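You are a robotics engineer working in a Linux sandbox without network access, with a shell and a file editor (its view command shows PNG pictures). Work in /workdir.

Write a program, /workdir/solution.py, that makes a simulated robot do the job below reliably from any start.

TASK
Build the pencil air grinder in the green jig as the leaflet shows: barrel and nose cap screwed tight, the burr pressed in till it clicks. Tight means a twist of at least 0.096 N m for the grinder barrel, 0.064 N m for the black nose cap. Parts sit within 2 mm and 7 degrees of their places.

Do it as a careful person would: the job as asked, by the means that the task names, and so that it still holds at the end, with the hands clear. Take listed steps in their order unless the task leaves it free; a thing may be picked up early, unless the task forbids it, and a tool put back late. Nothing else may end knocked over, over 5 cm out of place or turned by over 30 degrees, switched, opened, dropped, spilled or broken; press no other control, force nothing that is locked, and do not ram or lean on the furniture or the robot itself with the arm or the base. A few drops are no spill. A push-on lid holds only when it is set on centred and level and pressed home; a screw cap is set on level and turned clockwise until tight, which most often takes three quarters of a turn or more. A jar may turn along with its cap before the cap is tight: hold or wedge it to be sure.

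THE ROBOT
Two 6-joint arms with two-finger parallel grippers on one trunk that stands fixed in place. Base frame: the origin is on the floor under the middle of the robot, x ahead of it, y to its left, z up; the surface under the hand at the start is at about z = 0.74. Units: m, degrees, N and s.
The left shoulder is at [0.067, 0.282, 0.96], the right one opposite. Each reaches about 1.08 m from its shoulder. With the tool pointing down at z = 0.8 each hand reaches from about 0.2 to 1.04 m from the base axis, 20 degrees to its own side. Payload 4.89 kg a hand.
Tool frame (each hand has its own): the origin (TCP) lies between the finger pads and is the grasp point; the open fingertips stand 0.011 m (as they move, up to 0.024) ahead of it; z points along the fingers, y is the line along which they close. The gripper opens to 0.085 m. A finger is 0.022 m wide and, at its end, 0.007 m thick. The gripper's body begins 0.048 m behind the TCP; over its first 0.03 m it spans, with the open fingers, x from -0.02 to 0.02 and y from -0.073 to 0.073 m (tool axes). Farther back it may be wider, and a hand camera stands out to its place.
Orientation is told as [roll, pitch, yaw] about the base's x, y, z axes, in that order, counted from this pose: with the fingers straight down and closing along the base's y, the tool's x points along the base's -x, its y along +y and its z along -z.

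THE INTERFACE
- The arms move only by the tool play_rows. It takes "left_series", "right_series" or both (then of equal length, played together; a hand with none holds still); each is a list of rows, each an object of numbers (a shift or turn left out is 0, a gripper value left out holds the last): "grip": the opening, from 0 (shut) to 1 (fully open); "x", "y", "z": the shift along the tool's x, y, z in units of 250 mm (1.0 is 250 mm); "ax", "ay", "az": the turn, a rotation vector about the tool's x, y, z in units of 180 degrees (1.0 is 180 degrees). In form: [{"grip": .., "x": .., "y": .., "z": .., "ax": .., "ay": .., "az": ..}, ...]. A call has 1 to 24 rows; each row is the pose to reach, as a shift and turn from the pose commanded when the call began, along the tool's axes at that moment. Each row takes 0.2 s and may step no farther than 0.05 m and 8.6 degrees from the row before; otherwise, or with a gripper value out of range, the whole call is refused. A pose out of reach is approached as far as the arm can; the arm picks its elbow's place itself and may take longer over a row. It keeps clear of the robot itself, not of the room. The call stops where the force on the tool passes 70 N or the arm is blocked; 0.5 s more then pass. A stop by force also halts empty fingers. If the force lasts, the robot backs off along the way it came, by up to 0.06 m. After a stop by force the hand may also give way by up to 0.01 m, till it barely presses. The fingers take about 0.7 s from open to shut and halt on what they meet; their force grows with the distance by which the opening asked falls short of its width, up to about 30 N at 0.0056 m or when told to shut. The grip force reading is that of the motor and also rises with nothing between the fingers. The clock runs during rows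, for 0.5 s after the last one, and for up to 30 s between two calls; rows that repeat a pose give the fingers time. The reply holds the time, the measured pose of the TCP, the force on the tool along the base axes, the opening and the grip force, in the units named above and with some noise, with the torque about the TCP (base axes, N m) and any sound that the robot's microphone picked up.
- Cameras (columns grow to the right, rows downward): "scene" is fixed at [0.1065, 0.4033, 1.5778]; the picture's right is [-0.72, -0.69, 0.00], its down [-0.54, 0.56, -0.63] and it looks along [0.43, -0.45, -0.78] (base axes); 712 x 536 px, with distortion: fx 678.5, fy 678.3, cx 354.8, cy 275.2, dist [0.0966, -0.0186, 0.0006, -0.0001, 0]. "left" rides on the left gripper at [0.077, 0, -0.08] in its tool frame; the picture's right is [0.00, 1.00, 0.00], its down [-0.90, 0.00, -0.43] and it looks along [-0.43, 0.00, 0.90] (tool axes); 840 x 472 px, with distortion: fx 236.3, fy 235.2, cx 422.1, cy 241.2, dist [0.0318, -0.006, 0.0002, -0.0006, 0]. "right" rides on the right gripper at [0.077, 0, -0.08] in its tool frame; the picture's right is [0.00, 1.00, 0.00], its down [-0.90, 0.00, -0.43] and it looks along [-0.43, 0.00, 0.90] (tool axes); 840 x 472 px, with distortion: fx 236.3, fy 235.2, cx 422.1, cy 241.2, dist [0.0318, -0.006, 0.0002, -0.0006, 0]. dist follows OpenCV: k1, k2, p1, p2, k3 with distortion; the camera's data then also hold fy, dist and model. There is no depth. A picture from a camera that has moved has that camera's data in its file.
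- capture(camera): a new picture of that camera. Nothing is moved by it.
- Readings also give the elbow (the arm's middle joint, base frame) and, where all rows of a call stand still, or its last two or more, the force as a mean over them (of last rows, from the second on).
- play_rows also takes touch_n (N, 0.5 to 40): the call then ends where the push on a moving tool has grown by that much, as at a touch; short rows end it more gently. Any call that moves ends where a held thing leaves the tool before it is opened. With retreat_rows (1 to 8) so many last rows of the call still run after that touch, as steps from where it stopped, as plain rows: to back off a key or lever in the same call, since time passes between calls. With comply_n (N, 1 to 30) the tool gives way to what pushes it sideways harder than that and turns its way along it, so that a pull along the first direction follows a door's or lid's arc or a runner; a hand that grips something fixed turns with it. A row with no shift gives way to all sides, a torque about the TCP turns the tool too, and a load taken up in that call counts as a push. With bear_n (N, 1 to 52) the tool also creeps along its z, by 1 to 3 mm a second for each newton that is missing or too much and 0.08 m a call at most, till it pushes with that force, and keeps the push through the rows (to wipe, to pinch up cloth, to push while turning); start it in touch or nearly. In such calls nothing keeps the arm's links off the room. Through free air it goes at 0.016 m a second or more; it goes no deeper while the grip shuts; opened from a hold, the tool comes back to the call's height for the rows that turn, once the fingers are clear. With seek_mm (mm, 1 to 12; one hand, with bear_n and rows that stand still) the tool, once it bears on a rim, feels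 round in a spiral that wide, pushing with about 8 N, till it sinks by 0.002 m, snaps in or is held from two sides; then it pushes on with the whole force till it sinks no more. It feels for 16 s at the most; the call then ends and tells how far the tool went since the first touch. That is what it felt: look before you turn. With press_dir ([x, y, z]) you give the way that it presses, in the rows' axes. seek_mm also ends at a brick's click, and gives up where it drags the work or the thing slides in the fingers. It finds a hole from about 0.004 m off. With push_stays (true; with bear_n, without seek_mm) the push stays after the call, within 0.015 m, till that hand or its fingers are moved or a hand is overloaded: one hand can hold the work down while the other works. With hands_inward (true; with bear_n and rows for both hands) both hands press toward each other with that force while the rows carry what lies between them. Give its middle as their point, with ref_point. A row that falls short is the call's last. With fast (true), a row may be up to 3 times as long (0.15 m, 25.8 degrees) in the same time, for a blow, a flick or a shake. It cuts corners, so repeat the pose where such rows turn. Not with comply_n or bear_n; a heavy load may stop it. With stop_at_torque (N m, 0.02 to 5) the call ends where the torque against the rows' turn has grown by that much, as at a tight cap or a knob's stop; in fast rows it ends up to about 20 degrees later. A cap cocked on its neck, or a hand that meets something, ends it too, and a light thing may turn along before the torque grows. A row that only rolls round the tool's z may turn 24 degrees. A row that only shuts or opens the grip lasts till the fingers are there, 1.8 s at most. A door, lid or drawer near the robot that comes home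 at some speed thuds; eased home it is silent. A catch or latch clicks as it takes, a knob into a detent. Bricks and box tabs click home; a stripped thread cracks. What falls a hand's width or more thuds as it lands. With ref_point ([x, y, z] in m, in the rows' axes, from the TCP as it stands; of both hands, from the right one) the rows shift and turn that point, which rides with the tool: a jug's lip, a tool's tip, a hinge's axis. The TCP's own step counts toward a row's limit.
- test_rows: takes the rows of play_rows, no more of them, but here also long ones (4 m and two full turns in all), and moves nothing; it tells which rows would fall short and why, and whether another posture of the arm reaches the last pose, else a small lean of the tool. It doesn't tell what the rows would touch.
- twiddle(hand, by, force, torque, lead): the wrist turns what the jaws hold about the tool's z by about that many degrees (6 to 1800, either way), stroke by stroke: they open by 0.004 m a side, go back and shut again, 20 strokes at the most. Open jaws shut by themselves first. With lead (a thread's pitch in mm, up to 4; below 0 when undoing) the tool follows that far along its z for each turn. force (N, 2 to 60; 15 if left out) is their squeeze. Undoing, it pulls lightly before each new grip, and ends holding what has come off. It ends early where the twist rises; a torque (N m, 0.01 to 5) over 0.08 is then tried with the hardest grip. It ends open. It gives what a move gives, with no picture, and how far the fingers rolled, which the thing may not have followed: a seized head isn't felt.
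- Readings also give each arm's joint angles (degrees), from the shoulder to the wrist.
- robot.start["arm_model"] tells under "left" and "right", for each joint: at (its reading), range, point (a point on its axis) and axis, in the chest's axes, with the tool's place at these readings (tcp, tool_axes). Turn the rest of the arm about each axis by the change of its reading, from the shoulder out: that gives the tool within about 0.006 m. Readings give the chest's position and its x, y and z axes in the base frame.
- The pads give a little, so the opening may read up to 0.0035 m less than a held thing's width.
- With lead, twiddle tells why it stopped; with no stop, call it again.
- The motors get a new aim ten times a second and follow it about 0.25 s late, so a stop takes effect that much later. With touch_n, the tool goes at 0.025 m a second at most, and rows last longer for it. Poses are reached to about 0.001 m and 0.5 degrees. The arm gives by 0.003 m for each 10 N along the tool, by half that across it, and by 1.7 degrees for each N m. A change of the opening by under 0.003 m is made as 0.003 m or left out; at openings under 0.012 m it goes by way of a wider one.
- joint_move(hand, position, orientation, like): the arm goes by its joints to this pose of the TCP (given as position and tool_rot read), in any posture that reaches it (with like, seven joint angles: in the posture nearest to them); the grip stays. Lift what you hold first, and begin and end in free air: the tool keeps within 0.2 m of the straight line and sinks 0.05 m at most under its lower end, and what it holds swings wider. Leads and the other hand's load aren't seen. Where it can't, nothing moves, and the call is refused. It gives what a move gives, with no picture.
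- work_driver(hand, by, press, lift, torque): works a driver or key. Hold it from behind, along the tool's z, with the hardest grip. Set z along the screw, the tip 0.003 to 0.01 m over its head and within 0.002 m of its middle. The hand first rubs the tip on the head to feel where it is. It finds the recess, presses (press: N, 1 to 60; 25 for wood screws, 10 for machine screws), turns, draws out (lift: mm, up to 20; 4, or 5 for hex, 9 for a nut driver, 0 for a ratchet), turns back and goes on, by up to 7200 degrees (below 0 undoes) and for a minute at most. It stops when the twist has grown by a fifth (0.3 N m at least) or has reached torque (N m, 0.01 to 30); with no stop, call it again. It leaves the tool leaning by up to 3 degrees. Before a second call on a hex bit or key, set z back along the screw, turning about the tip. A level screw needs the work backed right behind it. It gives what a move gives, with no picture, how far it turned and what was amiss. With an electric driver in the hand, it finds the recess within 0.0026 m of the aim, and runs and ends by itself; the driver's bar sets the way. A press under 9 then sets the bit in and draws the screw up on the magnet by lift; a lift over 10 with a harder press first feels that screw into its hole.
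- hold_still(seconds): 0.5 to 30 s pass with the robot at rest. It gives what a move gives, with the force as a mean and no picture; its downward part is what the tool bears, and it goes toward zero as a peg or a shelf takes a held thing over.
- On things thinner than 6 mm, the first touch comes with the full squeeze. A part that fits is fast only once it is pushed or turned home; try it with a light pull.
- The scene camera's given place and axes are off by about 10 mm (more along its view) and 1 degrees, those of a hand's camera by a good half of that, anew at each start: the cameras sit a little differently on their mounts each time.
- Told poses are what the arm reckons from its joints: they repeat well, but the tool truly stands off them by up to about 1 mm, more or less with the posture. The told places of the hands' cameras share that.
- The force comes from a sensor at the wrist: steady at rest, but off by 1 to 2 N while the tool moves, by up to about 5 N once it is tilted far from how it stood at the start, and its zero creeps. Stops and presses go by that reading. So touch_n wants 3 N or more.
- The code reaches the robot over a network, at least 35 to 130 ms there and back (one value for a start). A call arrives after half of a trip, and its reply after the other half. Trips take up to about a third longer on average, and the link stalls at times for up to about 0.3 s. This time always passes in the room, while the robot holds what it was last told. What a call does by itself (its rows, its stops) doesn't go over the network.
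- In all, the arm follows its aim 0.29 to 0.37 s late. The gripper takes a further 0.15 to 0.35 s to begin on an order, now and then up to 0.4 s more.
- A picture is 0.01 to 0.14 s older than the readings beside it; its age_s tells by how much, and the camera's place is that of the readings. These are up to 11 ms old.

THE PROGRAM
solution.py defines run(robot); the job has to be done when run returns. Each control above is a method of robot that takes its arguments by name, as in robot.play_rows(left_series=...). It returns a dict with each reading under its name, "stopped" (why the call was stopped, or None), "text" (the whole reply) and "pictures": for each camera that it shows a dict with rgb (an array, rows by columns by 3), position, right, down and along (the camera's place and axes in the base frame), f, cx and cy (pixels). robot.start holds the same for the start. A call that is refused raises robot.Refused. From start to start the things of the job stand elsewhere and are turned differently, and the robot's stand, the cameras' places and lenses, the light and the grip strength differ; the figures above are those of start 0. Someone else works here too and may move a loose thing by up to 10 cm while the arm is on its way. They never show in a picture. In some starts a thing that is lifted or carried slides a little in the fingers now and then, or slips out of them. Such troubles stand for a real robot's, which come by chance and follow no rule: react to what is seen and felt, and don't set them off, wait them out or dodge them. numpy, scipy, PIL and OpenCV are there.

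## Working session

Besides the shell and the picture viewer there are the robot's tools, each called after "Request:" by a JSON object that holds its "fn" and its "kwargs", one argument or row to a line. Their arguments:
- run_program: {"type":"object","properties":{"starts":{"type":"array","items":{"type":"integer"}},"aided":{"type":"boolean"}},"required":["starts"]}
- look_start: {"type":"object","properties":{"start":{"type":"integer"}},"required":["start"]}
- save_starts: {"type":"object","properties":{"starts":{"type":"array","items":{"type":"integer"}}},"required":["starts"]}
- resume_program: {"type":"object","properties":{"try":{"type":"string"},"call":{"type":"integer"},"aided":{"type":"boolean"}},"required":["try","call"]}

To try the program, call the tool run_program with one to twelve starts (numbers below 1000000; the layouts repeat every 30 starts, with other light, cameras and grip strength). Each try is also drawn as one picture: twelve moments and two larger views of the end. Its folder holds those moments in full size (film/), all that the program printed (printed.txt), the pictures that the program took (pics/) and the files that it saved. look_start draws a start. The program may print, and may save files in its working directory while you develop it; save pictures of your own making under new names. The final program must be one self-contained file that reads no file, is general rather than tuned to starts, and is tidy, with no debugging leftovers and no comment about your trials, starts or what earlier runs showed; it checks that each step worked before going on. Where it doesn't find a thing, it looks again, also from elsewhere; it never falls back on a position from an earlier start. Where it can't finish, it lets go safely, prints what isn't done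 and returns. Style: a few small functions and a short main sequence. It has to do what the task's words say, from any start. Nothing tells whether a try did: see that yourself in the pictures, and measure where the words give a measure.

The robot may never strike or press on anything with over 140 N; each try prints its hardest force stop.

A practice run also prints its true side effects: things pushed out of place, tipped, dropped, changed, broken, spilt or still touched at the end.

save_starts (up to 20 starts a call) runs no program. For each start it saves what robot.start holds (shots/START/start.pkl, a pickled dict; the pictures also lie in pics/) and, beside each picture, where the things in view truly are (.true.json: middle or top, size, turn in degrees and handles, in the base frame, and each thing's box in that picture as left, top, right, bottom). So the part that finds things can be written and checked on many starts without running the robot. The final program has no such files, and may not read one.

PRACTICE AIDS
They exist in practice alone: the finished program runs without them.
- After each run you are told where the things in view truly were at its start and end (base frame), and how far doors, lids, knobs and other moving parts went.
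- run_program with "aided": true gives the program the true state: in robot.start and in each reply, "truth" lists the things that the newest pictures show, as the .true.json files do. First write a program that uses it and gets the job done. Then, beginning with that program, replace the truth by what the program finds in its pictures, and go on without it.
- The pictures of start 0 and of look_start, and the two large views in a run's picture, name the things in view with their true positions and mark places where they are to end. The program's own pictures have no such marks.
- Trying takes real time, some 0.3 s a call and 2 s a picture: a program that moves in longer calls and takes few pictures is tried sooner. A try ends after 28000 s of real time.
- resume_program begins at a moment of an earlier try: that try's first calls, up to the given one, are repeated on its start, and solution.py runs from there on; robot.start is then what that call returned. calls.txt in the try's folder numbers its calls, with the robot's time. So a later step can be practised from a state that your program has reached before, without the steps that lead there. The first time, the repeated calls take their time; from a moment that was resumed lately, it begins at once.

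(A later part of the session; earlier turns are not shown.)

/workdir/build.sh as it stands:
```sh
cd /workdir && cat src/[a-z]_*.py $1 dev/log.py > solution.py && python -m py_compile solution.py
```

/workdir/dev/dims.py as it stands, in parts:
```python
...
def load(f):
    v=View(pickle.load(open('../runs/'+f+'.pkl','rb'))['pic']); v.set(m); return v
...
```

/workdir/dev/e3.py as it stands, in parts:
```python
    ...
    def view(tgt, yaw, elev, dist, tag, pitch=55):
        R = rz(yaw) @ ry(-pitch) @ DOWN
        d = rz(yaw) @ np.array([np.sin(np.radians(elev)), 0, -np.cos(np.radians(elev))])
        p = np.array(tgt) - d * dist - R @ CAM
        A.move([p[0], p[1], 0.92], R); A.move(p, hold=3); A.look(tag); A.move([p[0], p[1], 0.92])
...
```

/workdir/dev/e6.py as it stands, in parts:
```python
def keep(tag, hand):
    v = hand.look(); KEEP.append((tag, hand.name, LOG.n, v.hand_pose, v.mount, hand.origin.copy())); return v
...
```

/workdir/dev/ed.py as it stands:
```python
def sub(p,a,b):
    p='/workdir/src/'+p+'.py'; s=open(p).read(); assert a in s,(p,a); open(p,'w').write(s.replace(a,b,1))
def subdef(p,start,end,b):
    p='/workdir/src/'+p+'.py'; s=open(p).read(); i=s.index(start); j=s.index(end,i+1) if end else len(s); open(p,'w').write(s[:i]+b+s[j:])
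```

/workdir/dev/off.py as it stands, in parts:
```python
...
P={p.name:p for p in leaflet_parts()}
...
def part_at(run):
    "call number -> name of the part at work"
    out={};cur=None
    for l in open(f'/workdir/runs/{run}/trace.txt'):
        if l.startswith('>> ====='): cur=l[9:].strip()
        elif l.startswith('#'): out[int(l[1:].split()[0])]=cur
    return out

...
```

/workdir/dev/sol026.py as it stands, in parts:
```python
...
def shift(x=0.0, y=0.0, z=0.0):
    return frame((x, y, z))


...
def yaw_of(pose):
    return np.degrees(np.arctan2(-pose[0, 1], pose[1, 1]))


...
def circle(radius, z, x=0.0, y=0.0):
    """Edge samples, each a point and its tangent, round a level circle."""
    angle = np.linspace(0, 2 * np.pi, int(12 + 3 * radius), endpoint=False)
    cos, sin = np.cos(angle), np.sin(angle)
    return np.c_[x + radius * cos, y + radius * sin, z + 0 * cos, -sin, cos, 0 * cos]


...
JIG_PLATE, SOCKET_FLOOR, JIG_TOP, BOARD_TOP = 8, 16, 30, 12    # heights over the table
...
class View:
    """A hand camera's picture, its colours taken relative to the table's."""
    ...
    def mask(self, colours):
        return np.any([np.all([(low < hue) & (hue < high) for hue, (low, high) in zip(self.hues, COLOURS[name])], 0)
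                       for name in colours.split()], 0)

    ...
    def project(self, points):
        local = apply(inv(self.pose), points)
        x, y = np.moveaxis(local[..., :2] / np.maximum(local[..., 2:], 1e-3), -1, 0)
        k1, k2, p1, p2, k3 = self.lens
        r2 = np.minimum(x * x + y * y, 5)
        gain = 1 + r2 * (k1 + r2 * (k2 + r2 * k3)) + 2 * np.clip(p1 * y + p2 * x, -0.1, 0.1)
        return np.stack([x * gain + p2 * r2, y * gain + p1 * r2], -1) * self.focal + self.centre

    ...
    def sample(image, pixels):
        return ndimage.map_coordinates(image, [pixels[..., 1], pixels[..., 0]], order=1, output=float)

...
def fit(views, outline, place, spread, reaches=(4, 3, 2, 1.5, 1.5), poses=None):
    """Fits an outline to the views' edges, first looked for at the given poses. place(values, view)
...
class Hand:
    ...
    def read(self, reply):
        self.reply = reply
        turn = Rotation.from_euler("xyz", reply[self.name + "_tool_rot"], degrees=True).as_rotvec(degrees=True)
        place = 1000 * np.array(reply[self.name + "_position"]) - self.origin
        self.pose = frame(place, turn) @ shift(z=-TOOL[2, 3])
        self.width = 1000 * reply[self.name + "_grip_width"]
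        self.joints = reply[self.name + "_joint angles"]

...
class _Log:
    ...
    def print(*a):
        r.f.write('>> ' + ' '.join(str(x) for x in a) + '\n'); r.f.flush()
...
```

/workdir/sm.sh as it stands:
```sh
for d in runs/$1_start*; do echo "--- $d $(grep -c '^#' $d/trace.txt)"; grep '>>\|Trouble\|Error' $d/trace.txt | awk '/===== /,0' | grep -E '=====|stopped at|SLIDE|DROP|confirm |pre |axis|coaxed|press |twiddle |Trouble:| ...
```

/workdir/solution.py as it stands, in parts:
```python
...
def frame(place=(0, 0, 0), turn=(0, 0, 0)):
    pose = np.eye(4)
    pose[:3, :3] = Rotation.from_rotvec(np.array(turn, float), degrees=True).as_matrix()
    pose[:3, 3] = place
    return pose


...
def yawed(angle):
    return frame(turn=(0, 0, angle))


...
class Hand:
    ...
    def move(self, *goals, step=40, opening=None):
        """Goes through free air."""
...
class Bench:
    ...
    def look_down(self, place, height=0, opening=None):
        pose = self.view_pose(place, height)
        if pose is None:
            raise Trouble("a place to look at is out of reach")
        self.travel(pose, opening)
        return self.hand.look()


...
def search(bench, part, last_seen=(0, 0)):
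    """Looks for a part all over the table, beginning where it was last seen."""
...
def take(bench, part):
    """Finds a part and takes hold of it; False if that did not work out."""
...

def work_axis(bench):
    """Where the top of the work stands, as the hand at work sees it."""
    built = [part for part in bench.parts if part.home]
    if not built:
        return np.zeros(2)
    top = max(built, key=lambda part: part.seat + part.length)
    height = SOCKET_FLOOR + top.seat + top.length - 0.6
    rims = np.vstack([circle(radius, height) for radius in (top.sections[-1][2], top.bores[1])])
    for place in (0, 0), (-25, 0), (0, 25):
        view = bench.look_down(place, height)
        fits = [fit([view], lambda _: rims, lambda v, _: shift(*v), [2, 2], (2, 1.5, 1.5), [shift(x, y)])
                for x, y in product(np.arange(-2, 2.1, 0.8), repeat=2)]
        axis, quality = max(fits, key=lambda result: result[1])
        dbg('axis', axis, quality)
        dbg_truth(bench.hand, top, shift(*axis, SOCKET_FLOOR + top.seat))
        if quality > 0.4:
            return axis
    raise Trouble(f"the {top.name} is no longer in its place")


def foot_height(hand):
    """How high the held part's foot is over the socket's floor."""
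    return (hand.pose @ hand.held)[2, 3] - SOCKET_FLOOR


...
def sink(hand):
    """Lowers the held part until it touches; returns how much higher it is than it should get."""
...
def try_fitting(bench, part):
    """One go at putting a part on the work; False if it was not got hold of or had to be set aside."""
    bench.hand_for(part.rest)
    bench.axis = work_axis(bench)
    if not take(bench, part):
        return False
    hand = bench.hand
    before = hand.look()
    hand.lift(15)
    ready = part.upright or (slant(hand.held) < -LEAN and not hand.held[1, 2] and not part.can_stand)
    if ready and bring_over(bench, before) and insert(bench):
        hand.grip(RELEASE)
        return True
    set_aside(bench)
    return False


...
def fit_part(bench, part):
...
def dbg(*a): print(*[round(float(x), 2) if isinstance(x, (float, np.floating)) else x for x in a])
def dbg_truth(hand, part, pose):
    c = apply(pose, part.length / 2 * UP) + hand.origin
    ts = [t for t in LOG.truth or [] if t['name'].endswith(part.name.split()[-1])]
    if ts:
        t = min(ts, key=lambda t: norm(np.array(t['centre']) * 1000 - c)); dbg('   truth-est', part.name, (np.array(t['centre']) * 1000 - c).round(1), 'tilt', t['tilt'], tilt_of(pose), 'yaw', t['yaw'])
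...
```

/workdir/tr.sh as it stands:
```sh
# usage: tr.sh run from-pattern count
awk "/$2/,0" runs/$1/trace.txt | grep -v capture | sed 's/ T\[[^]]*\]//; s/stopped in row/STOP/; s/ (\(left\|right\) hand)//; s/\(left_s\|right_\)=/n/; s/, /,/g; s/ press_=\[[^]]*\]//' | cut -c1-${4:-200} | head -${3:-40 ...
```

Request:
{"fn": "run_program", "kwargs": {
  "starts": [162,163,164,165,166,167,168,169,170,171,172,173],
  "aided": true
}}

```text
start 162: the program ran to its end; ended at 776 s after 333 calls; force stops 0; side effects: none; picture: runs/026_start162/film.png
truly, at the start (base frame, m): inlet stem middle [0.652, -0.035, 0.772], turned 141.0 degrees; green seal middle [0.535, 0.25, 0.763], turned -124.0 degrees; ribbed throttle sleeve middle [0.554, 0.171, 0.771], turned -124.0 degrees; green seal middle [0.474, 0.158, 0.763], turned -124.0 degrees; red end plate middle [0.527, 0.04, 0.747], turned 149.0 degrees; vaned rotor middle [0.523, 0.125, 0.793], turned -124.0 degrees; brass liner middle [0.585, 0.216, 0.775], turned -124.0 degrees; blue-sealed bearing middle [0.569, -0.154, 0.765], turned -95.0 degrees; white silencer middle [0.628, -0.159, 0.768], turned -95.0 degrees; grinder barrel middle [0.619, -0.268, 0.797], turned -95.0 degrees; black nose cap middle [0.56, -0.263, 0.769], turned -95.0 degrees; golden burr middle [0.564, -0.209, 0.772], turned -95.0 degrees; left parts board middle [0.529, 0.187, 0.752], turned -124.0 degrees; right parts board middle [0.594, -0.211, 0.752], turned -95.0 degrees; leaflet middle [0.848, 0.054, 0.873], turned -76.0 degrees
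truly, at the end (base frame, m): inlet stem middle [0.598, -0.025, 0.788], turned 146.0 degrees; green seal middle [0.598, -0.025, 0.787], turned -128.0 degrees; ribbed throttle sleeve middle [0.598, -0.025, 0.799], turned -128.0 degrees; green seal middle [0.598, -0.025, 0.811], turned -128.0 degrees; red end plate middle [0.598, -0.025, 0.822], turned 147.0 degrees; vaned rotor middle [0.598, -0.025, 0.861], turned -129.0 degrees; brass liner middle [0.598, -0.025, 0.843], turned -128.0 degrees; blue-sealed bearing middle [0.598, -0.025, 0.861], turned -100.0 degrees; white silencer middle [0.598, -0.025, 0.872], turned -100.0 degrees; grinder barrel middle [0.598, -0.025, 0.85], turned -99.0 degrees; black nose cap middle [0.598, -0.025, 0.889], turned -99.0 degrees; golden burr middle [0.598, -0.025, 0.909], turned -95.0 degrees; left parts board middle [0.529, 0.187, 0.752], turned -124.0 degrees; right parts board middle [0.594, -0.211, 0.752], turned -95.0 degrees
real 1486 cpu 31

start 163: the program ran to its end; ended at 892 s after 409 calls; force stops 0; side effects: none; picture: runs/026_start163/film.png
truly, at the start (base frame, m): inlet stem middle [0.473, 0.045, 0.772], turned -83.0 degrees; green seal middle [0.556, 0.317, 0.763], turned -95.0 degrees; ribbed throttle sleeve middle [0.611, 0.256, 0.771], turned -95.0 degrees; green seal middle [0.546, 0.207, 0.763], turned -95.0 degrees; red end plate middle [0.579, 0.115, 0.747], turned 66.0 degrees; vaned rotor middle [0.606, 0.202, 0.793], turned -95.0 degrees; brass liner middle [0.616, 0.311, 0.775], turned -95.0 degrees; blue-sealed bearing middle [0.586, -0.148, 0.765], turned -91.0 degrees; white silencer middle [0.646, -0.149, 0.768], turned -91.0 degrees; grinder barrel middle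 [0.644, -0.259, 0.797], turned -91.0 degrees; black nose cap middle [0.584, -0.258, 0.769], turned -91.0 degrees; golden burr middle [0.585, -0.203, 0.772], turned -91.0 degrees; right parts board middle [0.615, -0.204, 0.752], turned -91.0 degrees; left parts board middle [0.581, 0.259, 0.752], turned -95.0 degrees; leaflet middle [0.86, 0.058, 0.873], turned -97.0 degrees
truly, at the end (base frame, m): inlet stem middle [0.598, 0.025, 0.788], turned -33.0 degrees; green seal middle [0.598, 0.025, 0.787], turned -99.0 degrees; ribbed throttle sleeve middle [0.598, 0.026, 0.799], turned -128.0 degrees; green seal middle [0.598, 0.026, 0.811], turned -105.0 degrees; red end plate middle [0.598, 0.025, 0.822], turned 62.0 degrees; vaned rotor middle [0.598, 0.025, 0.861], turned -114.0 degrees; brass liner middle [0.598, 0.025, 0.843], turned -102.0 degrees; blue-sealed bearing middle [0.598, 0.025, 0.861], turned -117.0 degrees; white silencer middle [0.598, 0.025, 0.872], turned -91.0 degrees; grinder barrel middle [0.598, 0.025, 0.85], turned -97.0 degrees; black nose cap middle [0.598, 0.025, 0.889], turned -92.0 degrees; golden burr middle [0.598, 0.025, 0.909], turned -91.0 degrees; left parts board middle [0.581, 0.259, 0.752], turned -95.0 degrees; right parts board middle [0.615, -0.204, 0.752], turned -91.0 degrees
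real 1814 cpu 36

start 164: the program ran to its end; ended at 1233 s after 609 calls; force stops 0; side effects: none; picture: runs/026_start164/film.png
truly, at the start (base frame, m): inlet stem middle [0.744, -0.121, 0.75], turned 72.0 degrees; green seal middle [0.568, 0.224, 0.763], turned -88.0 degrees; ribbed throttle sleeve middle [0.63, 0.171, 0.771], turned -88.0 degrees; green seal middle [0.572, 0.114, 0.763], turned -88.0 degrees; red end plate middle [0.703, 0.041, 0.747], turned -122.0 degrees; vaned rotor middle [0.632, 0.116, 0.793], turned -88.0 degrees; brass liner middle [0.628, 0.226, 0.775], turned -88.0 degrees; blue-sealed bearing middle [0.628, -0.164, 0.765], turned -76.0 degrees; white silencer middle [0.686, -0.15, 0.768], turned -76.0 degrees; grinder barrel middle [0.713, -0.256, 0.797], turned -76.0 degrees; black nose cap middle [0.655, -0.271, 0.769], turned -76.0 degrees; golden burr middle [0.641, -0.218, 0.772], turned -76.0 degrees; left parts board middle [0.6, 0.17, 0.752], turned -88.0 degrees; right parts board middle [0.67, -0.21, 0.752], turned -76.0 degrees
truly, at the end (base frame, m): inlet stem middle [0.698, -0.025, 0.788], turned 146.0 degrees; green seal middle [0.698, -0.025, 0.787], turned -95.0 degrees; ribbed throttle sleeve middle [0.698, -0.025, 0.799], turned -34.0 degrees; green seal middle [0.698, -0.025, 0.811], turned -95.0 degrees; red end plate middle [0.698, -0.025, 0.822], turned 107.0 degrees; vaned rotor middle [0.698, -0.025, 0.861], turned -79.0 degrees; brass liner middle [0.698, -0.025, 0.843], turned -96.0 degrees; blue-sealed bearing middle [0.698, -0.025, 0.861], turned -83.0 degrees; white silencer middle [0.698, -0.025, 0.872], turned -83.0 degrees; grinder barrel middle [0.698,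 -0.025, 0.85], turned -84.0 degrees; black nose cap middle [0.698, -0.025, 0.889], turned -77.0 degrees; golden burr middle [0.698, -0.025, 0.909], turned -72.0 degrees; left parts board middle [0.6, 0.17, 0.752], turned -88.0 degrees; right parts board middle [0.67, -0.21, 0.752], turned -76.0 degrees
real 2192 cpu 59

start 165: the program ran to its end; ended at 850 s after 362 calls; force stops 0; side effects: none; picture: runs/026_start165/film.png
truly, at the start (base frame, m): inlet stem middle [0.747, 0.128, 0.754], turned -91.0 degrees; green seal middle [0.679, 0.283, 0.763], turned -82.0 degrees; ribbed throttle sleeve middle [0.746, 0.237, 0.771], turned -82.0 degrees; green seal middle [0.694, 0.174, 0.763], turned -82.0 degrees; red end plate middle [0.812, 0.343, 0.747], turned 137.0 degrees; vaned rotor middle [0.754, 0.182, 0.793], turned -82.0 degrees; brass liner middle [0.739, 0.291, 0.775], turned -82.0 degrees; blue-sealed bearing middle [0.701, -0.124, 0.765], turned -101.0 degrees; white silencer middle [0.76, -0.136, 0.768], turned -101.0 degrees; grinder barrel middle [0.739, -0.244, 0.797], turned -101.0 degrees; black nose cap middle [0.68, -0.232, 0.769], turned -101.0 degrees; golden burr middle [0.691, -0.178, 0.772], turned -101.0 degrees; right parts board middle [0.72, -0.184, 0.752], turned -101.0 degrees; leaflet middle [0.951, -0.06, 0.873], turned -99.0 degrees; left parts board middle [0.716, 0.233, 0.752], turned -82.0 degrees
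truly, at the end (base frame, m): inlet stem middle [0.748, 0.025, 0.788], turned -93.0 degrees; green seal middle [0.748, 0.025, 0.787], turned -76.0 degrees; ribbed throttle sleeve middle [0.748, 0.025, 0.799], turned -54.0 degrees; green seal middle [0.748, 0.024, 0.811], turned -77.0 degrees; red end plate middle [0.748, 0.025, 0.822], turned 134.0 degrees; vaned rotor middle [0.748, 0.025, 0.861], turned -85.0 degrees; brass liner middle [0.748, 0.025, 0.843], turned -84.0 degrees; blue-sealed bearing middle [0.748, 0.025, 0.861], turned -104.0 degrees; white silencer middle [0.748, 0.025, 0.872], turned -104.0 degrees; grinder barrel middle [0.748, 0.025, 0.85], turned -104.0 degrees; black nose cap middle [0.748, 0.025, 0.889], turned -101.0 degrees; golden burr middle [0.748, 0.025, 0.909], turned -102.0 degrees; left parts board middle [0.716, 0.233, 0.752], turned -82.0 degrees
real 1674 cpu 35

start 166: the program ran to its end; ended at 766 s after 332 calls; force stops 0; side effects: none; picture: runs/026_start166/film.png
truly, at the start (base frame, m): inlet stem middle [0.672, -0.029, 0.772], turned -50.0 degrees; green seal middle [0.572, 0.203, 0.763], turned -108.0 degrees; ribbed throttle sleeve middle [0.613, 0.133, 0.771], turned -108.0 degrees; green seal middle [0.539, 0.099, 0.763], turned -108.0 degrees; red end plate middle [0.727, 0.163, 0.747], turned 61.0 degrees; vaned rotor middle [0.596, 0.081, 0.793], turned -108.0 degrees; brass liner middle [0.63, 0.185, 0.775], turned -108.0 degrees; blue-sealed bearing middle [0.685, -0.185, 0.765], turned -104.0 degrees; white silencer middle [0.743, -0.199, 0.768], turned -104.0 degrees; grinder barrel middle [0.718, -0.306, 0.797], turned -104.0 degrees; black nose cap middle [0.659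, -0.292, 0.769], turned -104.0 degrees; golden burr middle [0.672, -0.239, 0.772], turned -104.0 degrees; left parts board middle [0.584, 0.142, 0.752], turned -108.0 degrees; right parts board middle [0.701, -0.246, 0.752], turned -104.0 degrees; leaflet middle [0.869, 0.075, 0.873], turned -88.0 degrees
truly, at the end (base frame, m): inlet stem middle [0.598, -0.025, 0.788], turned -32.0 degrees; green seal middle [0.598, -0.025, 0.787], turned -113.0 degrees; ribbed throttle sleeve middle [0.598, -0.025, 0.799], turned -128.0 degrees; green seal middle [0.598, -0.025, 0.811], turned -112.0 degrees; red end plate middle [0.598, -0.025, 0.822], turned 63.0 degrees; vaned rotor middle [0.598, -0.025, 0.861], turned -113.0 degrees; brass liner middle [0.598, -0.025, 0.843], turned -113.0 degrees; blue-sealed bearing middle [0.598, -0.025, 0.861], turned -111.0 degrees; white silencer middle [0.598, -0.025, 0.872], turned -111.0 degrees; grinder barrel middle [0.598, -0.025, 0.85], turned -109.0 degrees; black nose cap middle [0.598, -0.025, 0.889], turned -107.0 degrees; golden burr middle [0.598, -0.025, 0.909], turned -104.0 degrees; left parts board middle [0.584, 0.142, 0.752], turned -108.0 degrees; right parts board middle [0.701, -0.246, 0.752], turned -104.0 degrees
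real 1541 cpu 30

start 167: the program ran to its end; ended at 841 s after 379 calls; force stops 0; side effects: none; picture: runs/026_start167/film.png
truly, at the start (base frame, m): inlet stem middle [0.553, 0.073, 0.78], turned 160.0 degrees; green seal middle [0.428, 0.304, 0.763], turned -121.0 degrees; ribbed throttle sleeve middle [0.45, 0.226, 0.771], turned -121.0 degrees; green seal middle [0.371, 0.21, 0.763], turned -121.0 degrees; red end plate middle [0.46, -0.02, 0.747], turned 23.0 degrees; vaned rotor middle [0.422, 0.179, 0.793], turned -121.0 degrees; brass liner middle [0.479, 0.273, 0.775], turned -121.0 degrees; blue-sealed bearing middle [0.414, -0.169, 0.765], turned -53.0 degrees; white silencer middle [0.462, -0.133, 0.768], turned -53.0 degrees; grinder barrel middle [0.529, -0.22, 0.797], turned -53.0 degrees; black nose cap middle [0.481, -0.257, 0.769], turned -53.0 degrees; golden burr middle [0.448, -0.213, 0.772], turned -53.0 degrees; right parts board middle [0.472, -0.195, 0.752], turned -53.0 degrees; left parts board middle [0.425, 0.242, 0.752], turned -121.0 degrees; leaflet middle [0.827, -0.007, 0.873], turned -94.0 degrees
truly, at the end (base frame, m): inlet stem middle [0.548, 0.025, 0.788], turned -153.0 degrees; green seal middle [0.548, 0.025, 0.787], turned -97.0 degrees; ribbed throttle sleeve middle [0.548, 0.025, 0.799], turned -124.0 degrees; green seal middle [0.548, 0.025, 0.811], turned -120.0 degrees; red end plate middle [0.548, 0.025, 0.822], turned 16.0 degrees; vaned rotor middle [0.548, 0.025, 0.861], turned -130.0 degrees; brass liner middle [0.548, 0.025, 0.843], turned -127.0 degrees; blue-sealed bearing middle [0.548, 0.025, 0.861], turned -55.0 degrees; white silencer middle [0.548, 0.025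, 0.872], turned -48.0 degrees; grinder barrel middle [0.548, 0.025, 0.85], turned -59.0 degrees; black nose cap middle [0.548, 0.025, 0.889], turned -54.0 degrees; golden burr middle [0.548, 0.025, 0.909], turned -53.0 degrees; left parts board middle [0.425, 0.242, 0.752], turned -121.0 degrees; right parts board middle [0.472, -0.195, 0.752], turned -53.0 degrees
real 1613 cpu 35

start 168: the program ran to its end; ended at 792 s after 345 calls; force stops 0; side effects: none; picture: runs/026_start168/film.png
truly, at the start (base frame, m): inlet stem middle [0.56, -0.212, 0.772], turned 78.0 degrees; green seal middle [0.505, 0.234, 0.763], turned -66.0 degrees; ribbed throttle sleeve middle [0.582, 0.209, 0.771], turned -66.0 degrees; green seal middle [0.551, 0.134, 0.763], turned -66.0 degrees; red end plate middle [0.706, 0.08, 0.747], turned 68.0 degrees; vaned rotor middle [0.605, 0.159, 0.793], turned -66.0 degrees; brass liner middle [0.56, 0.259, 0.775], turned -66.0 degrees; blue-sealed bearing middle [0.656, -0.147, 0.765], turned -86.0 degrees; white silencer middle [0.716, -0.143, 0.768], turned -86.0 degrees; grinder barrel middle [0.724, -0.252, 0.797], turned -86.0 degrees; black nose cap middle [0.664, -0.257, 0.769], turned -86.0 degrees; golden burr middle [0.66, -0.202, 0.772], turned -86.0 degrees; right parts board middle [0.69, -0.2, 0.752], turned -86.0 degrees; left parts board middle [0.555, 0.197, 0.752], turned -66.0 degrees; leaflet middle [0.882, 0.127, 0.873], turned -103.0 degrees
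truly, at the end (base frame, m): inlet stem middle [0.648, 0.025, 0.788], turned 88.0 degrees; green seal middle [0.648, 0.025, 0.787], turned -70.0 degrees; ribbed throttle sleeve middle [0.648, 0.025, 0.799], turned -56.0 degrees; green seal middle [0.648, 0.025, 0.811], turned -72.0 degrees; red end plate middle [0.648, 0.025, 0.822], turned 63.0 degrees; vaned rotor middle [0.648, 0.025, 0.861], turned -70.0 degrees; brass liner middle [0.648, 0.025, 0.843], turned -71.0 degrees; blue-sealed bearing middle [0.648, 0.025, 0.861], turned -91.0 degrees; white silencer middle [0.648, 0.025, 0.872], turned -91.0 degrees; grinder barrel middle [0.648, 0.025, 0.85], turned -91.0 degrees; black nose cap middle [0.648, 0.025, 0.889], turned -86.0 degrees; golden burr middle [0.648, 0.025, 0.909], turned -86.0 degrees; left parts board middle [0.555, 0.197, 0.752], turned -66.0 degrees; right parts board middle [0.69, -0.2, 0.752], turned -86.0 degrees
real 1498 cpu 30

start 169: the program ran to its end; ended at 824 s after 350 calls; force stops 0; side effects: none; picture: runs/026_start169/film.png
truly, at the start (base frame, m): inlet stem middle [0.475, -0.22, 0.772], turned -122.0 degrees; green seal middle [0.436, 0.058, 0.763], turned -129.0 degrees; ribbed throttle sleeve middle [0.448, -0.022, 0.771], turned -129.0 degrees; green seal middle [0.367, -0.027, 0.763], turned -129.0 degrees; red end plate middle [0.641, 0.092, 0.747], turned 1.0 degrees; vaned rotor middle [0.413, -0.065, 0.793], turned -129.0 degrees; brass liner middle [0.483, 0.02, 0.775], turned -129.0 degrees; blue-sealed bearing middle [0.523, -0.214, 0.765], turned -88.0 degrees; white silencer middle [0.583, -0.213, 0.768], turned -88.0 degrees; grinder barrel middle [0.586, -0.323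, 0.797], turned -88.0 degrees; black nose cap middle [0.527, -0.324, 0.769], turned -88.0 degrees; golden burr middle [0.525, -0.269, 0.772], turned -88.0 degrees; left parts board middle [0.425, -0.003, 0.752], turned -129.0 degrees; leaflet middle [0.798, -0.072, 0.873], turned -86.0 degrees; right parts board middle [0.555, -0.268, 0.752], turned -88.0 degrees
truly, at the end (base frame, m): inlet stem middle [0.548, -0.075, 0.788], turned -92.0 degrees; green seal middle [0.548, -0.075, 0.787], turned -132.0 degrees; ribbed throttle sleeve middle [0.548, -0.075, 0.799], turned -132.0 degrees; green seal middle [0.548, -0.075, 0.811], turned -126.0 degrees; red end plate middle [0.548, -0.075, 0.822], turned -4.0 degrees; vaned rotor middle [0.547, -0.075, 0.861], turned -133.0 degrees; brass liner middle [0.548, -0.075, 0.843], turned -133.0 degrees; blue-sealed bearing middle [0.548, -0.075, 0.861], turned -89.0 degrees; white silencer middle [0.548, -0.075, 0.872], turned -89.0 degrees; grinder barrel middle [0.548, -0.075, 0.85], turned -92.0 degrees; black nose cap middle [0.548, -0.075, 0.889], turned -88.0 degrees; golden burr middle [0.547, -0.075, 0.909], turned -69.0 degrees; right parts board middle [0.555, -0.268, 0.752], turned -88.0 degrees
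real 1560 cpu 32

start 170: the program ran to its end; ended at 828 s after 355 calls; force stops 0; side effects: none; picture: runs/026_start170/film.png
truly, at the start (base frame, m): inlet stem middle [0.643, -0.159, 0.772], turned -137.0 degrees; green seal middle [0.671, 0.31, 0.763], turned -91.0 degrees; ribbed throttle sleeve middle [0.73, 0.253, 0.771], turned -91.0 degrees; green seal middle [0.669, 0.2, 0.763], turned -91.0 degrees; red end plate middle [0.753, -0.054, 0.747], turned 57.0 degrees; vaned rotor middle [0.729, 0.198, 0.793], turned -91.0 degrees; brass liner middle [0.731, 0.308, 0.775], turned -91.0 degrees; blue-sealed bearing middle [0.548, -0.153, 0.765], turned -99.0 degrees; white silencer middle [0.607, -0.162, 0.768], turned -99.0 degrees; grinder barrel middle [0.59, -0.271, 0.797], turned -99.0 degrees; black nose cap middle [0.53, -0.261, 0.769], turned -99.0 degrees; golden burr middle [0.539, -0.207, 0.772], turned -99.0 degrees; left parts board middle [0.7, 0.254, 0.752], turned -91.0 degrees; right parts board middle [0.569, -0.212, 0.752], turned -99.0 degrees
truly, at the end (base frame, m): inlet stem middle [0.648, 0.025, 0.788], turned -91.0 degrees; green seal middle [0.648, 0.025, 0.787], turned -86.0 degrees; ribbed throttle sleeve middle [0.648, 0.025, 0.799], turned -63.0 degrees; green seal middle [0.648, 0.025, 0.811], turned -89.0 degrees; red end plate middle [0.648, 0.025, 0.822], turned 50.0 degrees; vaned rotor middle [0.648, 0.025, 0.861], turned -96.0 degrees; brass liner middle [0.648, 0.025, 0.843], turned -101.0 degrees; blue-sealed bearing middle [0.648, 0.025, 0.861], turned -108.0 degrees; white silencer middle [0.648, 0.025, 0.872], turned -108.0 degrees; grinder barrel middle [0.648, 0.025,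 0.85], turned -105.0 degrees; black nose cap middle [0.648, 0.025, 0.889], turned -97.0 degrees; golden burr middle [0.648, 0.025, 0.909], turned -100.0 degrees; right parts board middle [0.569, -0.212, 0.752], turned -99.0 degrees; left parts board middle [0.7, 0.254, 0.752], turned -91.0 degrees
real 1619 cpu 37

start 171: the program ran to its end; ended at 809 s after 350 calls; force stops 0; side effects: none; picture: runs/026_start171/film.png
truly, at the start (base frame, m): inlet stem middle [0.725, -0.216, 0.772], turned 123.0 degrees; green seal middle [0.524, 0.271, 0.763], turned -105.0 degrees; ribbed throttle sleeve middle [0.568, 0.202, 0.771], turned -105.0 degrees; green seal middle [0.496, 0.164, 0.763], turned -105.0 degrees; red end plate middle [0.616, 0.358, 0.747], turned -37.0 degrees; vaned rotor middle [0.554, 0.149, 0.793], turned -105.0 degrees; brass liner middle [0.582, 0.256, 0.775], turned -105.0 degrees; blue-sealed bearing middle [0.553, -0.118, 0.765], turned -63.0 degrees; white silencer middle [0.607, -0.091, 0.768], turned -63.0 degrees; grinder barrel middle [0.656, -0.189, 0.797], turned -63.0 degrees; black nose cap middle [0.603, -0.216, 0.769], turned -63.0 degrees; golden burr middle [0.578, -0.167, 0.772], turned -63.0 degrees; right parts board middle [0.605, -0.154, 0.752], turned -63.0 degrees; left parts board middle [0.539, 0.21, 0.752], turned -105.0 degrees; leaflet middle [0.865, 0.151, 0.873], turned -97.0 degrees
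truly, at the end (base frame, m): inlet stem middle [0.598, 0.025, 0.788], turned 146.0 degrees; green seal middle [0.598, 0.025, 0.787], turned -101.0 degrees; ribbed throttle sleeve middle [0.598, 0.025, 0.799], turned -123.0 degrees; green seal middle [0.598, 0.025, 0.811], turned -105.0 degrees; red end plate middle [0.598, 0.025, 0.822], turned -37.0 degrees; vaned rotor middle [0.598, 0.025, 0.861], turned -110.0 degrees; brass liner middle [0.598, 0.025, 0.843], turned -110.0 degrees; blue-sealed bearing middle [0.598, 0.025, 0.861], turned -70.0 degrees; white silencer middle [0.598, 0.025, 0.872], turned -76.0 degrees; grinder barrel middle [0.598, 0.025, 0.85], turned -68.0 degrees; black nose cap middle [0.598, 0.025, 0.889], turned -67.0 degrees; golden burr middle [0.598, 0.025, 0.909], turned -75.0 degrees; left parts board middle [0.539, 0.21, 0.752], turned -105.0 degrees; right parts board middle [0.605, -0.154, 0.752], turned -63.0 degrees
real 1536 cpu 30

start 172: the program ran to its end; ended at 794 s after 355 calls; force stops 0; side effects: none; picture: runs/026_start172/film.png
truly, at the start (base frame, m): inlet stem middle [0.488, -0.045, 0.772], turned -153.0 degrees; green seal middle [0.591, 0.29, 0.763], turned -120.0 degrees; ribbed throttle sleeve middle [0.616, 0.212, 0.771], turned -120.0 degrees; green seal middle [0.536, 0.194, 0.763], turned -120.0 degrees; red end plate middle [0.549, 0.052, 0.747], turned 79.0 degrees; vaned rotor middle [0.588, 0.164, 0.793], turned -120.0 degrees; brass liner middle [0.643, 0.26, 0.775], turned -120.0 degrees; blue-sealed bearing middle [0.515, -0.116, 0.765], turned -90.0 degrees; white silencer middle [0.575, -0.115, 0.768], turned -90.0 degrees; grinder barrel middle [0.576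, -0.225, 0.797], turned -90.0 degrees; black nose cap middle [0.516, -0.226, 0.769], turned -90.0 degrees; golden burr middle [0.515, -0.171, 0.772], turned -90.0 degrees; left parts board middle [0.59, 0.227, 0.752], turned -120.0 degrees; right parts board middle [0.545, -0.17, 0.752], turned -90.0 degrees; leaflet middle [0.863, 0.034, 0.873], turned -108.0 degrees
truly, at the end (base frame, m): inlet stem middle [0.598, 0.025, 0.788], turned -154.0 degrees; green seal middle [0.598, 0.025, 0.787], turned -116.0 degrees; ribbed throttle sleeve middle [0.598, 0.025, 0.799], turned -116.0 degrees; green seal middle [0.598, 0.025, 0.811], turned -117.0 degrees; red end plate middle [0.598, 0.025, 0.822], turned 73.0 degrees; vaned rotor middle [0.598, 0.025, 0.861], turned -122.0 degrees; brass liner middle [0.598, 0.025, 0.843], turned -125.0 degrees; blue-sealed bearing middle [0.598, 0.025, 0.861], turned -93.0 degrees; white silencer middle [0.598, 0.025, 0.872], turned -92.0 degrees; grinder barrel middle [0.598, 0.025, 0.85], turned -95.0 degrees; black nose cap middle [0.598, 0.025, 0.889], turned -90.0 degrees; golden burr middle [0.598, 0.025, 0.909], turned -89.0 degrees; left parts board middle [0.59, 0.227, 0.752], turned -120.0 degrees; right parts board middle [0.545, -0.17, 0.752], turned -90.0 degrees
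real 1533 cpu 31

start 173: the program ran to its end; ended at 780 s after 347 calls; force stops 0; side effects: none; picture: runs/026_start173/film.png
truly, at the start (base frame, m): inlet stem middle [0.521, -0.166, 0.772], turned 174.0 degrees; green seal middle [0.514, 0.247, 0.763], turned -118.0 degrees; ribbed throttle sleeve middle [0.541, 0.17, 0.771], turned -118.0 degrees; green seal middle [0.462, 0.15, 0.763], turned -118.0 degrees; red end plate middle [0.592, 0.002, 0.747], turned -37.0 degrees; vaned rotor middle [0.515, 0.121, 0.793], turned -118.0 degrees; brass liner middle [0.567, 0.218, 0.775], turned -118.0 degrees; blue-sealed bearing middle [0.579, -0.086, 0.765], turned -87.0 degrees; white silencer middle [0.639, -0.083, 0.768], turned -87.0 degrees; grinder barrel middle [0.645, -0.193, 0.797], turned -87.0 degrees; black nose cap middle [0.585, -0.196, 0.769], turned -87.0 degrees; golden burr middle [0.582, -0.141, 0.772], turned -87.0 degrees; left parts board middle [0.515, 0.184, 0.752], turned -118.0 degrees; leaflet middle [0.84, 0.117, 0.873], turned -93.0 degrees; right parts board middle [0.612, -0.139, 0.752], turned -87.0 degrees
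truly, at the end (base frame, m): inlet stem middle [0.648, 0.025, 0.788], turned -153.0 degrees; green seal middle [0.648, 0.025, 0.787], turned -115.0 degrees; ribbed throttle sleeve middle [0.648, 0.025, 0.799], turned -123.0 degrees; green seal middle [0.648, 0.025, 0.811], turned -123.0 degrees; red end plate middle [0.648, 0.025, 0.822], turned -42.0 degrees; vaned rotor middle [0.648, 0.026, 0.861], turned -123.0 degrees; brass liner middle [0.648, 0.026, 0.843], turned -123.0 degrees; blue-sealed bearing middle [0.648, 0.025, 0.861], turned -89.0 degrees; white silencer middle [0.648, 0.025, 0.872], turned -89.0 degrees; grinder barrel middle [0.648, 0.025, 0.85], turned -92.0 degrees; black nose cap middle [0.648, 0.025, 0.889], turned -87.0 degrees; golden burr middle [0.648, 0.026, 0.909], turned -87.0 degrees; left parts board middle [0.515, 0.184, 0.752], turned -118.0 degrees; right parts board middle [0.612, -0.139, 0.752], turned -87.0 degrees
real 1544 cpu 31
```

```bash
cd /workdir && sh sm.sh 026 | cut -c1-600; grep -h 'Mishap\|Stopped\|built' runs/026*/trace.txt | sort | uniq -c
```

```text
--- runs/026_start162 333
 | inlet: @11.9 ~4.7 @3.8 | first: @28.8 | thrott: @32.9 | second: @52.8 | red: @58.5 | rotor: @67.1 | brass: @73.0 | bearin: @101.2 | silenc: @109.6 | barrel: @61.4 T1030.0 T1451.0 | nose: @127.4 T1030.0 T1074.0 | burr: @134.2 P0.6 P-0.8
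--- runs/026_start163 409
 | inlet: @11.9 ~12.5 ~12.6 ~12.1 ~7.0 @-0.1 | first: @28.8 | thrott: @33.2 | second: DROPPED R @57.8 ~52.9 @53.0 | red: @59.0 | rotor: @67.0 | brass: @72.9 | bearin: DROPPED R DROPPED R @101.7 | silenc: @109.5 | barrel: @61.6 T1020.0 T1483.0 | nose: @127.5 T1020.0 T1163.0 | burr: @134.0 P0.6 P-0.6
--- runs/026_start164 609
 | inlet: PUT R PUT R @11.9 ~7.0 @-0.2 | first: @28.9 | thrott: DROPPED R DROPPED R PUT R @57.7 ~47.6 @32.5 | second: @52.8 | red: PUT R PUT R @58.5 | rotor: SLIDE-18.6 @69.6 ~69.6 @69.6 ~69.4 @69.8 ~69.8 @69.6 ~69.6 @69.7 ~69.6 @69.5 ~69.5 @69.7 ~69.6 @69.6 ~69.5 @69.7 ~69.6 @69.9 ~69.8 @69.7 ~69.6 @69.7 ~69.6 @69.7 ~69.6 @69.5 ~69.4 @69.7 ~69.6 PUT R @66.8 | brass: @72.9 | bearin: @101.3 | silenc: @109.4 | barrel: @61.6 T1030.0 T1445.0 | nose: @127.6 T1030.0 T1069.0 | burr: @133.9 P-0.3
--- runs/026_start165 362
 | inlet: p0.44 PUT R @0.0 | first: @57.8 ~49.9 @29.1 | thrott: @33.0 | second: @57.6 ~52.7 @52.9 | red: a0.47 @58.5 | rotor: @67.0 | brass: @73.0 | bearin: @101.3 | silenc: @109.3 | barrel: @61.3 T1030.0 T1446.0 | nose: @127.4 T1030.0 T1070.0 | burr: @134.3 P-0.1
--- runs/026_start166 332
 | inlet: @12.8 ~11.8 ~3.4 @3.3 | first: @28.8 | thrott: @32.7 | second: @52.6 | red: @58.5 | rotor: @67.2 | brass: @73.3 | bearin: @101.5 | silenc: @109.4 | barrel: @61.5 T1030.0 T1467.0 | nose: @127.5 T1030.0 T1069.0 | burr: @134.2 P-0.1
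--- runs/026_start167 379
 | inlet: @12.2 ~12.7 ~12.7 ~12.0 ~6.1 @5.8 | first: DROPPED H-3.0 R @64.1 @64.3 @58.1 ~47.0 @29.2 | thrott: @58.2 ~58.1 @58.4 ~58.1 @33.0 | second: @57.9 ~52.5 @52.7 | red: @58.4 | rotor: @67.1 | brass: @73.1 | bearin: @101.2 | silenc: @109.3 | barrel: @61.2 T1020.0 T1436.0 | nose: @127.5 T1020.0 T1115.0 | burr: @134.5 P0.6 P-0.4
--- runs/026_start168 345
 | inlet: @12.1 ~7.6 @0.0 | first: @29.1 | thrott: @58.2 ~58.2 @33.3 | second: @53.0 | red: @58.7 | rotor: @67.1 | brass: @72.9 | bearin: @101.4 | silenc: @109.5 | barrel: @61.6 T1020.0 T1460.0 | nose: @127.5 T1020.0 T1088.0 | burr: @134.5 P1.0 P-0.3
--- runs/026_start169 350
 | inlet: @12.6 ~12.3 ~10.2 ~5.0 @4.7 | first: @29.2 | thrott: @33.1 | second: @58.0 ~57.9 @58.1 ~58.4 @58.1 ~55.4 @52.9 | red: @58.3 | rotor: @67.0 | brass: @73.1 | bearin: @101.4 | silenc: @109.3 | barrel: @61.5 T1030.0 T1439.0 | nose: @127.5 T1030.0 T1067.0 | burr: @134.3 P1.1 P-0.3
--- runs/026_start170 355
 | inlet: @12.2 ~12.6 ~12.4 ~10.0 ~0.6 @0.0 | first: @58.1 ~48.8 @29.2 | thrott: @33.0 | second: @57.8 ~57.7 @58.1 ~58.0 @57.9 ~52.5 @52.7 | red: @58.9 | rotor: @67.0 | brass: @73.0 | bearin: @101.4 | silenc: @109.6 | barrel: @61.5 T1020.0 T1441.0 | nose: @127.5 T1020.0 T1087.0 | burr: @134.2 P0.8 P-0.2
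--- runs/026_start171 350
 | inlet: @12.7 ~12.2 ~8.7 @-0.3 | first: @57.6 ~45.0 @29.1 | thrott: @33.1 | second: @58.3 ~52.8 @53.0 | red: @58.5 | rotor: @67.1 | brass: @73.1 | bearin: @101.6 | silenc: @109.4 | barrel: @61.4 T1020.0 T1442.0 | nose: @127.6 T1020.0 T1059.0 | burr: @134.3 P0.7 P-0.5
--- runs/026_start172 355
 | inlet: @0.3 | first: @58.1 ~58.0 @58.0 ~57.9 @58.3 ~52.4 @29.3 | thrott: @58.0 ~58.0 @58.2 ~58.1 @58.0 ~51.0 @33.2 | second: @58.0 ~52.9 @53.0 | red: @59.0 | rotor: @67.2 | brass: @72.9 | bearin: @101.4 | silenc: @109.8 | barrel: @61.4 T1020.0 T1434.0 | nose: @127.8 T1020.0 T1107.0 | burr: @134.4 P0.8 P-0.5
--- runs/026_start173 347
 | inlet: @12.7 ~12.6 ~11.8 ~3.7 @3.7 | first: @58.0 ~49.6 @29.2 | thrott: @33.2 | second: @52.8 | red: @58.7 | rotor: @67.0 | brass: @72.9 | bearin: @101.4 | silenc: @109.7 | barrel: @61.7 T1020.0 T1436.0 | nose: @127.5 T1020.0 T1060.0 | burr: @134.3 P-0.3
      2 >> Mishap: the bearing slipped out.
      1 >> Mishap: the first seal slipped out.
      1 >> Mishap: the rotor slid 19 mm in the fingers.
      1 >> Mishap: the second seal slipped out.
      2 >> Mishap: the throttle sleeve slipped out.
     12 >> The grinder is built.
```

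```bash
cd /workdir && sh tr.sh 026_start164 '===== rotor' 34 170 | tail -24; grep -h -B1 -A1 'SLIDE' runs/01[5-9]*/trace.txt runs/02*/trace.txt | grep -v '^--' | paste - - - | sed 's/>> //g' | cut -c1-170
```

```text
#329  n2 t607.5 l [632.5,116.2,864.5] [-0.1,0.0,-0.1] F[-0.3,-0.6,0.1] w21.3 g0.1 
#330  n16 touch_=4 t611.3 l [631.8,115.6,826.5] [-0.1,0.0,-0.1] F[0.0,-0.7,-0.5] w21.3 g0.1 
#331  n1 t612.8 l [631.8,115.6,826.3] [-0.1,0.0,-0.1] F[0.2,-0.7,-0.3] w6.7 g42.9 
>> held [  0.24   0.   -47.6 ] [0. 0. 1.] 6.7
#333  n3 t614.2 l [632.1,115.7,841.1] [-0.1,0.0,-0.1] F[0.4,-0.2,-1.4] w6.7 g41.7 
#334  n11 t617.1 l [698.1,-25.1,918.1] [-0.1,0.0,-0.1] F[-0.2,0.1,-0.7] w6.7 g42.2 
>> likeness 0.36 0.61 -18.6
>> SLIDE -18.6
>> Mishap: the rotor slid 19 mm in the fingers.
>>    truth-est rotor [-3.3  0.2  3.1] tilt 1 0.1 yaw -71.0
#336  n2 t618.3 l [698.3,-25.1,922.8] [-0.1,0.0,-0.1] F[0.3,-0.4,-1.2] w6.7 g42.9 
#337  n1 t619.1 l [698.3,-25.1,922.7] [-0.1,0.0,-0.1] F[0.4,-0.8,-1.1] w6.7 g42.6 
#338  n10 touch_=3 t621.8 l [698.5,-24.9,916.8] [-0.1,0.0,-0.1] F[0.1,-0.8,-0.6] w6.7 g42.1 
#339  n1 touch_=3 t622.7 l [698.4,-24.9,915.6] [-0.1,0.0,-0.1] F[-0.1,-0.6,-0.5] w6.7 g42.4 
#340  n7 touch_=3 t624.0 l [698.4,-24.9,915.5] [-0.1,0.0,-0.1] F[0.0,-0.6,0.3] w6.7 g42.4 STOP 4: touch
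>> stopped at 69.6
#341  n7 bear_n=5 t626.1 l [698.9,-25.1,915.5] [0.0,-0.1,8.0] F[-0.1,-0.2,4.1] w6.7 g42.3 
>> coaxed 69.6
#342  n1 t627.0 l [698.6,-25.1,917.5] [-0.1,-0.1,8.0] F[0.1,-0.2,-0.7] w6.7 g42.3 
#343  n1 t627.8 l [698.6,-25.1,917.4] [-0.1,-0.1,0.2] F[0.5,-0.8,-0.9] w6.7 g42.7 
#344  n2 touch_=3 t628.9 l [698.8,-25.1,916.0] [-0.1,-0.1,0.3] F[0.2,-0.7,-0.9] w6.7 g42.8 
#345  n1 touch_=3 t630.1 l [698.9,-25.1,915.5] [-0.1,0.0,0.3] F[0.7,-0.7,0.2] w6.7 g42.3 STOP 1: touch
>> stopped at 69.6
#346  n7 bear_n=5 t632.1 l [699.3,-25.2,915.3] [0.0,-0.1,8.0] F[-0.7,-0.5,5.5] w6.7 g42.4 
likeness -0.14 0.8 -13.8	SLIDE -13.8	   truth-est inlet stem [-0.2 -0.1  1. ] tilt 0 0.1 yaw -146.0
likeness 0.22 0.63 -14.4	SLIDE -14.4	   truth-est barrel [-0.  -0.2 -0.9] tilt 0 0.0 yaw -104.0
likeness 0.4 0.56 -1.5	SLIDE -1.5	   truth-est second seal [ 0.  -0.6  1. ] tilt 0 0.14 yaw -157.0
likeness -0.06 0.6 -10.5	SLIDE -10.5	   truth-est rotor [ 0.  -0.4 -0.4] tilt 1 0.14 yaw -108.0
likeness 0.53 0.75 -1.5	SLIDE -1.5	   truth-est first seal [ 1.  -0.3  0.5] tilt 0 0.22 yaw -87.0
likeness 0.25 0.85 -2.1	SLIDE -2.1	   truth-est barrel [-0.5 -0.5  0.7] tilt 0 0.0 yaw -103.0
likeness 0.29 0.5 -1.5	SLIDE -1.5	   truth-est first seal [-0.1  1.   1.3] tilt 0 0.22 yaw 157.0
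likeness -0.01 0.76 -4.2	SLIDE -4.2	   truth-est inlet stem [ 0.4 -0.6 -0.6] tilt 1 0.1 yaw -145.0
likeness 0.36 0.61 -18.6	SLIDE -18.6	Mishap: the rotor slid 19 mm in the fingers.
```

```bash
cd /workdir && cat > dev/t21.py <<'E'
exec(open('/workdir/dev/off.py').read())
def q(view,top):
    height = SOCKET_FLOOR + top.seat + top.length - 0.6
    rims = np.vstack([circle(radius, height) for radius in (top.sections[-1][2], top.bores[1])])
    fits = [fit([view], lambda _: rims, lambda v, _: shift(*v), [2, 2], (2, 1.5, 1.5), [shift(x, y)])
                for x, y in product(np.arange(-2, 2.1, 0.8), repeat=2)]
    a,qq=max(fits, key=lambda result: result[1])
    ring=circle((top.sections[-1][2]+top.bores[1])/2,height,*a)[:,:3]
    return qq, view.sample(view.mask(top.colour),view.project(ring)).mean()
for d in sorted(glob.glob('/workdir/runs/026_start*'))[int(sys.argv[1])::2]:
    run=os.path.basename(d); pa=part_at(run)
    log=[l for l in pickle.load(open(d+'/log.pkl','rb')) if l[2] is not None]; V={}
    for tag,hn,n,hp,mount,origin,*more in pickle.load(open(d+'/keep.pkl','rb')):
        if 'axis' in tag and pa[n] not in V: V[pa[n]]=View(log[n][2]['pictures'][hn],hp,mount)
        if 'calibrate' in tag and abs(yaw_of(hp)+80)<3 and hp[2,3]>95: V['none']=View(log[n][2]['pictures'][hn],hp,mount)
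    del log
    out=''
    for top,miss,have in (('inlet stem','none','first seal'),('inlet stem',None,'red end plate'),('red end plate','red end plate','rotor'),('rotor','rotor','brass liner'),('rotor',None,'barrel'),('rotor',None,'nose cap')):
        out+=f' | {top[:3]} '+('- %.2f %.2f '%q(V[miss],P[top]) if miss else '')+'+ %.2f %.2f'%q(V[have],P[top])
    print(run[-3:],out,flush=True)
E
OMP_NUM_THREADS=1 python dev/t21.py 0 & OMP_NUM_THREADS=1 python dev/t21.py 1; wait
```

```text
163  | inl - 0.26 0.00 + 0.63 1.00 | inl + 0.69 1.00 | red - 0.48 0.00 + 1.00 1.00 | rot - 0.33 0.00 + 0.77 1.00 | rot + 0.72 1.00 | rot + 0.85 1.00
162  | inl - 0.22 0.00 + 0.77 1.00 | inl + 0.75 1.00 | red - 0.46 0.00 + 1.00 1.00 | rot - 0.31 0.00 + 0.82 1.00 | rot + 0.77 1.00 | rot + 0.74 1.00
165  | inl - 0.27 0.02 + 0.68 1.00 | inl + 0.47 1.00 | red - 0.41 0.00 + 1.00 1.00 | rot - 0.57 0.00 + 0.82 1.00 | rot + 0.58 1.00 | rot + 0.85 1.00
164  | inl - 0.35 0.00 + 0.78 1.00 | inl + 0.70 1.00 | red - 0.56 0.00 + 1.00 1.00 | rot - 0.36 0.00 + 0.79 1.00 | rot + 0.72 1.00 | rot + 0.74 1.00
167  | inl - 0.34 0.00 + 0.64 1.00 | inl + 0.55 1.00 | red - 0.43 0.00 + 0.95 1.00 | rot - 0.42 0.00 + 0.87 1.00 | rot + 0.82 1.00 | rot + 0.82 1.00
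166  | inl - 0.36 0.00 + 0.71 1.00 | inl + 0.74 1.00 | red - 0.48 0.00 + 1.00 1.00 | rot - 0.35 0.00 + 0.74 1.00 | rot + 0.79 1.00 | rot + 0.82 1.00
169  | inl - 0.37 0.00 + 0.81 1.00 | inl + 0.62 1.00 | red - 0.50 0.00 + 1.00 1.00 | rot - 0.33 0.00 + 0.82 1.00 | rot + 0.77 1.00 | rot + 0.77 1.00
168  | inl - 0.34 0.03 + 0.72 1.00 | inl + 0.74 1.00 | red - 0.52 0.00 + 0.93 1.00 | rot - 0.34 0.00 + 0.90 1.00 | rot + 0.74 1.00 | rot + 0.72 1.00
171  | inl - 0.20 0.00 + 0.86 1.00 | inl + 0.67 1.00 | red - 0.51 0.00 + 1.00 1.00 | rot - 0.38 0.01 + 0.59 1.00 | rot + 0.67 1.00 | rot + 0.87 1.00
170  | inl - 0.26 0.00 + 0.79 1.00 | inl + 0.67 1.00 | red - 0.52 0.00 + 1.00 1.00 | rot - 0.33 0.00 + 0.82 1.00 | rot + 0.82 1.00 | rot + 0.73 1.00
173  | inl - 0.31 0.00 + 0.74 1.00 | inl + 0.74 1.00 | red - 0.43 0.00 + 0.96 1.00 | rot - 0.56 0.00 + 0.77 1.00 | rot + 0.77 1.00 | rot + 0.77 1.00
172  | inl - 0.28 0.00 + 0.71 1.00 | inl + 0.72 1.00 | red - 0.48 0.00 + 1.00 1.00 | rot - 0.57 0.00 + 0.77 1.00 | rot + 0.77 1.00 | rot + 0.71 1.00
```

```bash
cd /workdir && python - <<'E'
exec(open('/workdir/dev/ed.py').read())
subdef('h_handle','def work_axis(','def foot_height(','''def sight_work(bench, top):
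    """Sees where the topmost part of the work stands for the hand at work; False if it is not there."""
    height = SOCKET_FLOOR + top.seat + top.length - 0.6
    radii = top.sections[-1][2], top.bores[1]
    rims = np.vstack([circle(radius, height) for radius in radii])
    for place in (0, 0), (-25, 0), (0, 25):
        view = bench.look_down(place, height)
        fits = [fit([view], lambda _: rims, lambda v, _: shift(*v), [2, 2], (2, 1.5, 1.5), [shift(x, y)])
                for x, y in product(np.arange(-2, 2.1, 0.8), repeat=2)]
        axis, quality = max(fits, key=lambda result: result[1])
        face = view.project(circle(np.mean(radii), height, *axis)[:, :3])
        dbg('axis', axis, min(quality, view.sample(view.mask(top.colour), face).mean()))
        dbg_truth(bench.hand, top, shift(*axis, SOCKET_FLOOR + top.seat))
        if quality > 0.35 and view.sample(view.mask(top.colour), face).mean() > 0.5:
            bench.axis = axis
            return True
    return False


def check_work(bench):
    """True if the work stands as it was left. Else its topmost part is looked for and fitted anew."""
    top = max((part for part in bench.parts if part.home), key=lambda part: part.seat + part.length, default=None)
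    if top is None or sight_work(bench, top):
        return True
    print(f"Mishap: the {top.name} is not in its place.")
    top.home = False
    search(bench, top)
    fit_part(bench, top)
    return False


''')
sub('h_handle','''    bench.axis = work_axis(bench)
    if not take(bench, part):
''','''    if not (check_work(bench) and take(bench, part)):
''')
E
cat > dev/drop3.py <<'E'

_insert = insert; _d3 = {}
def insert(bench):
    h = bench.hand
    if h.load.name in ('red end plate', 'rotor') and h.load.name not in _d3:
        _d3[h.load.name] = 1
        rng = np.random.default_rng(int(h.robot.start['pictures']['left']['rgb'].sum()) + len(_d3))
        h.move(frame(yawed(rng.uniform(0, 360))[:3, 0] * rng.uniform(2.5, 3.5)) @ h.aim)
        sink(h); dbg('PUT-ON')
        return True
    return _insert(bench)
E
sh build.sh dev/drop3.py && cp solution.py dev/sol027.py
```

```text
(no output)
```

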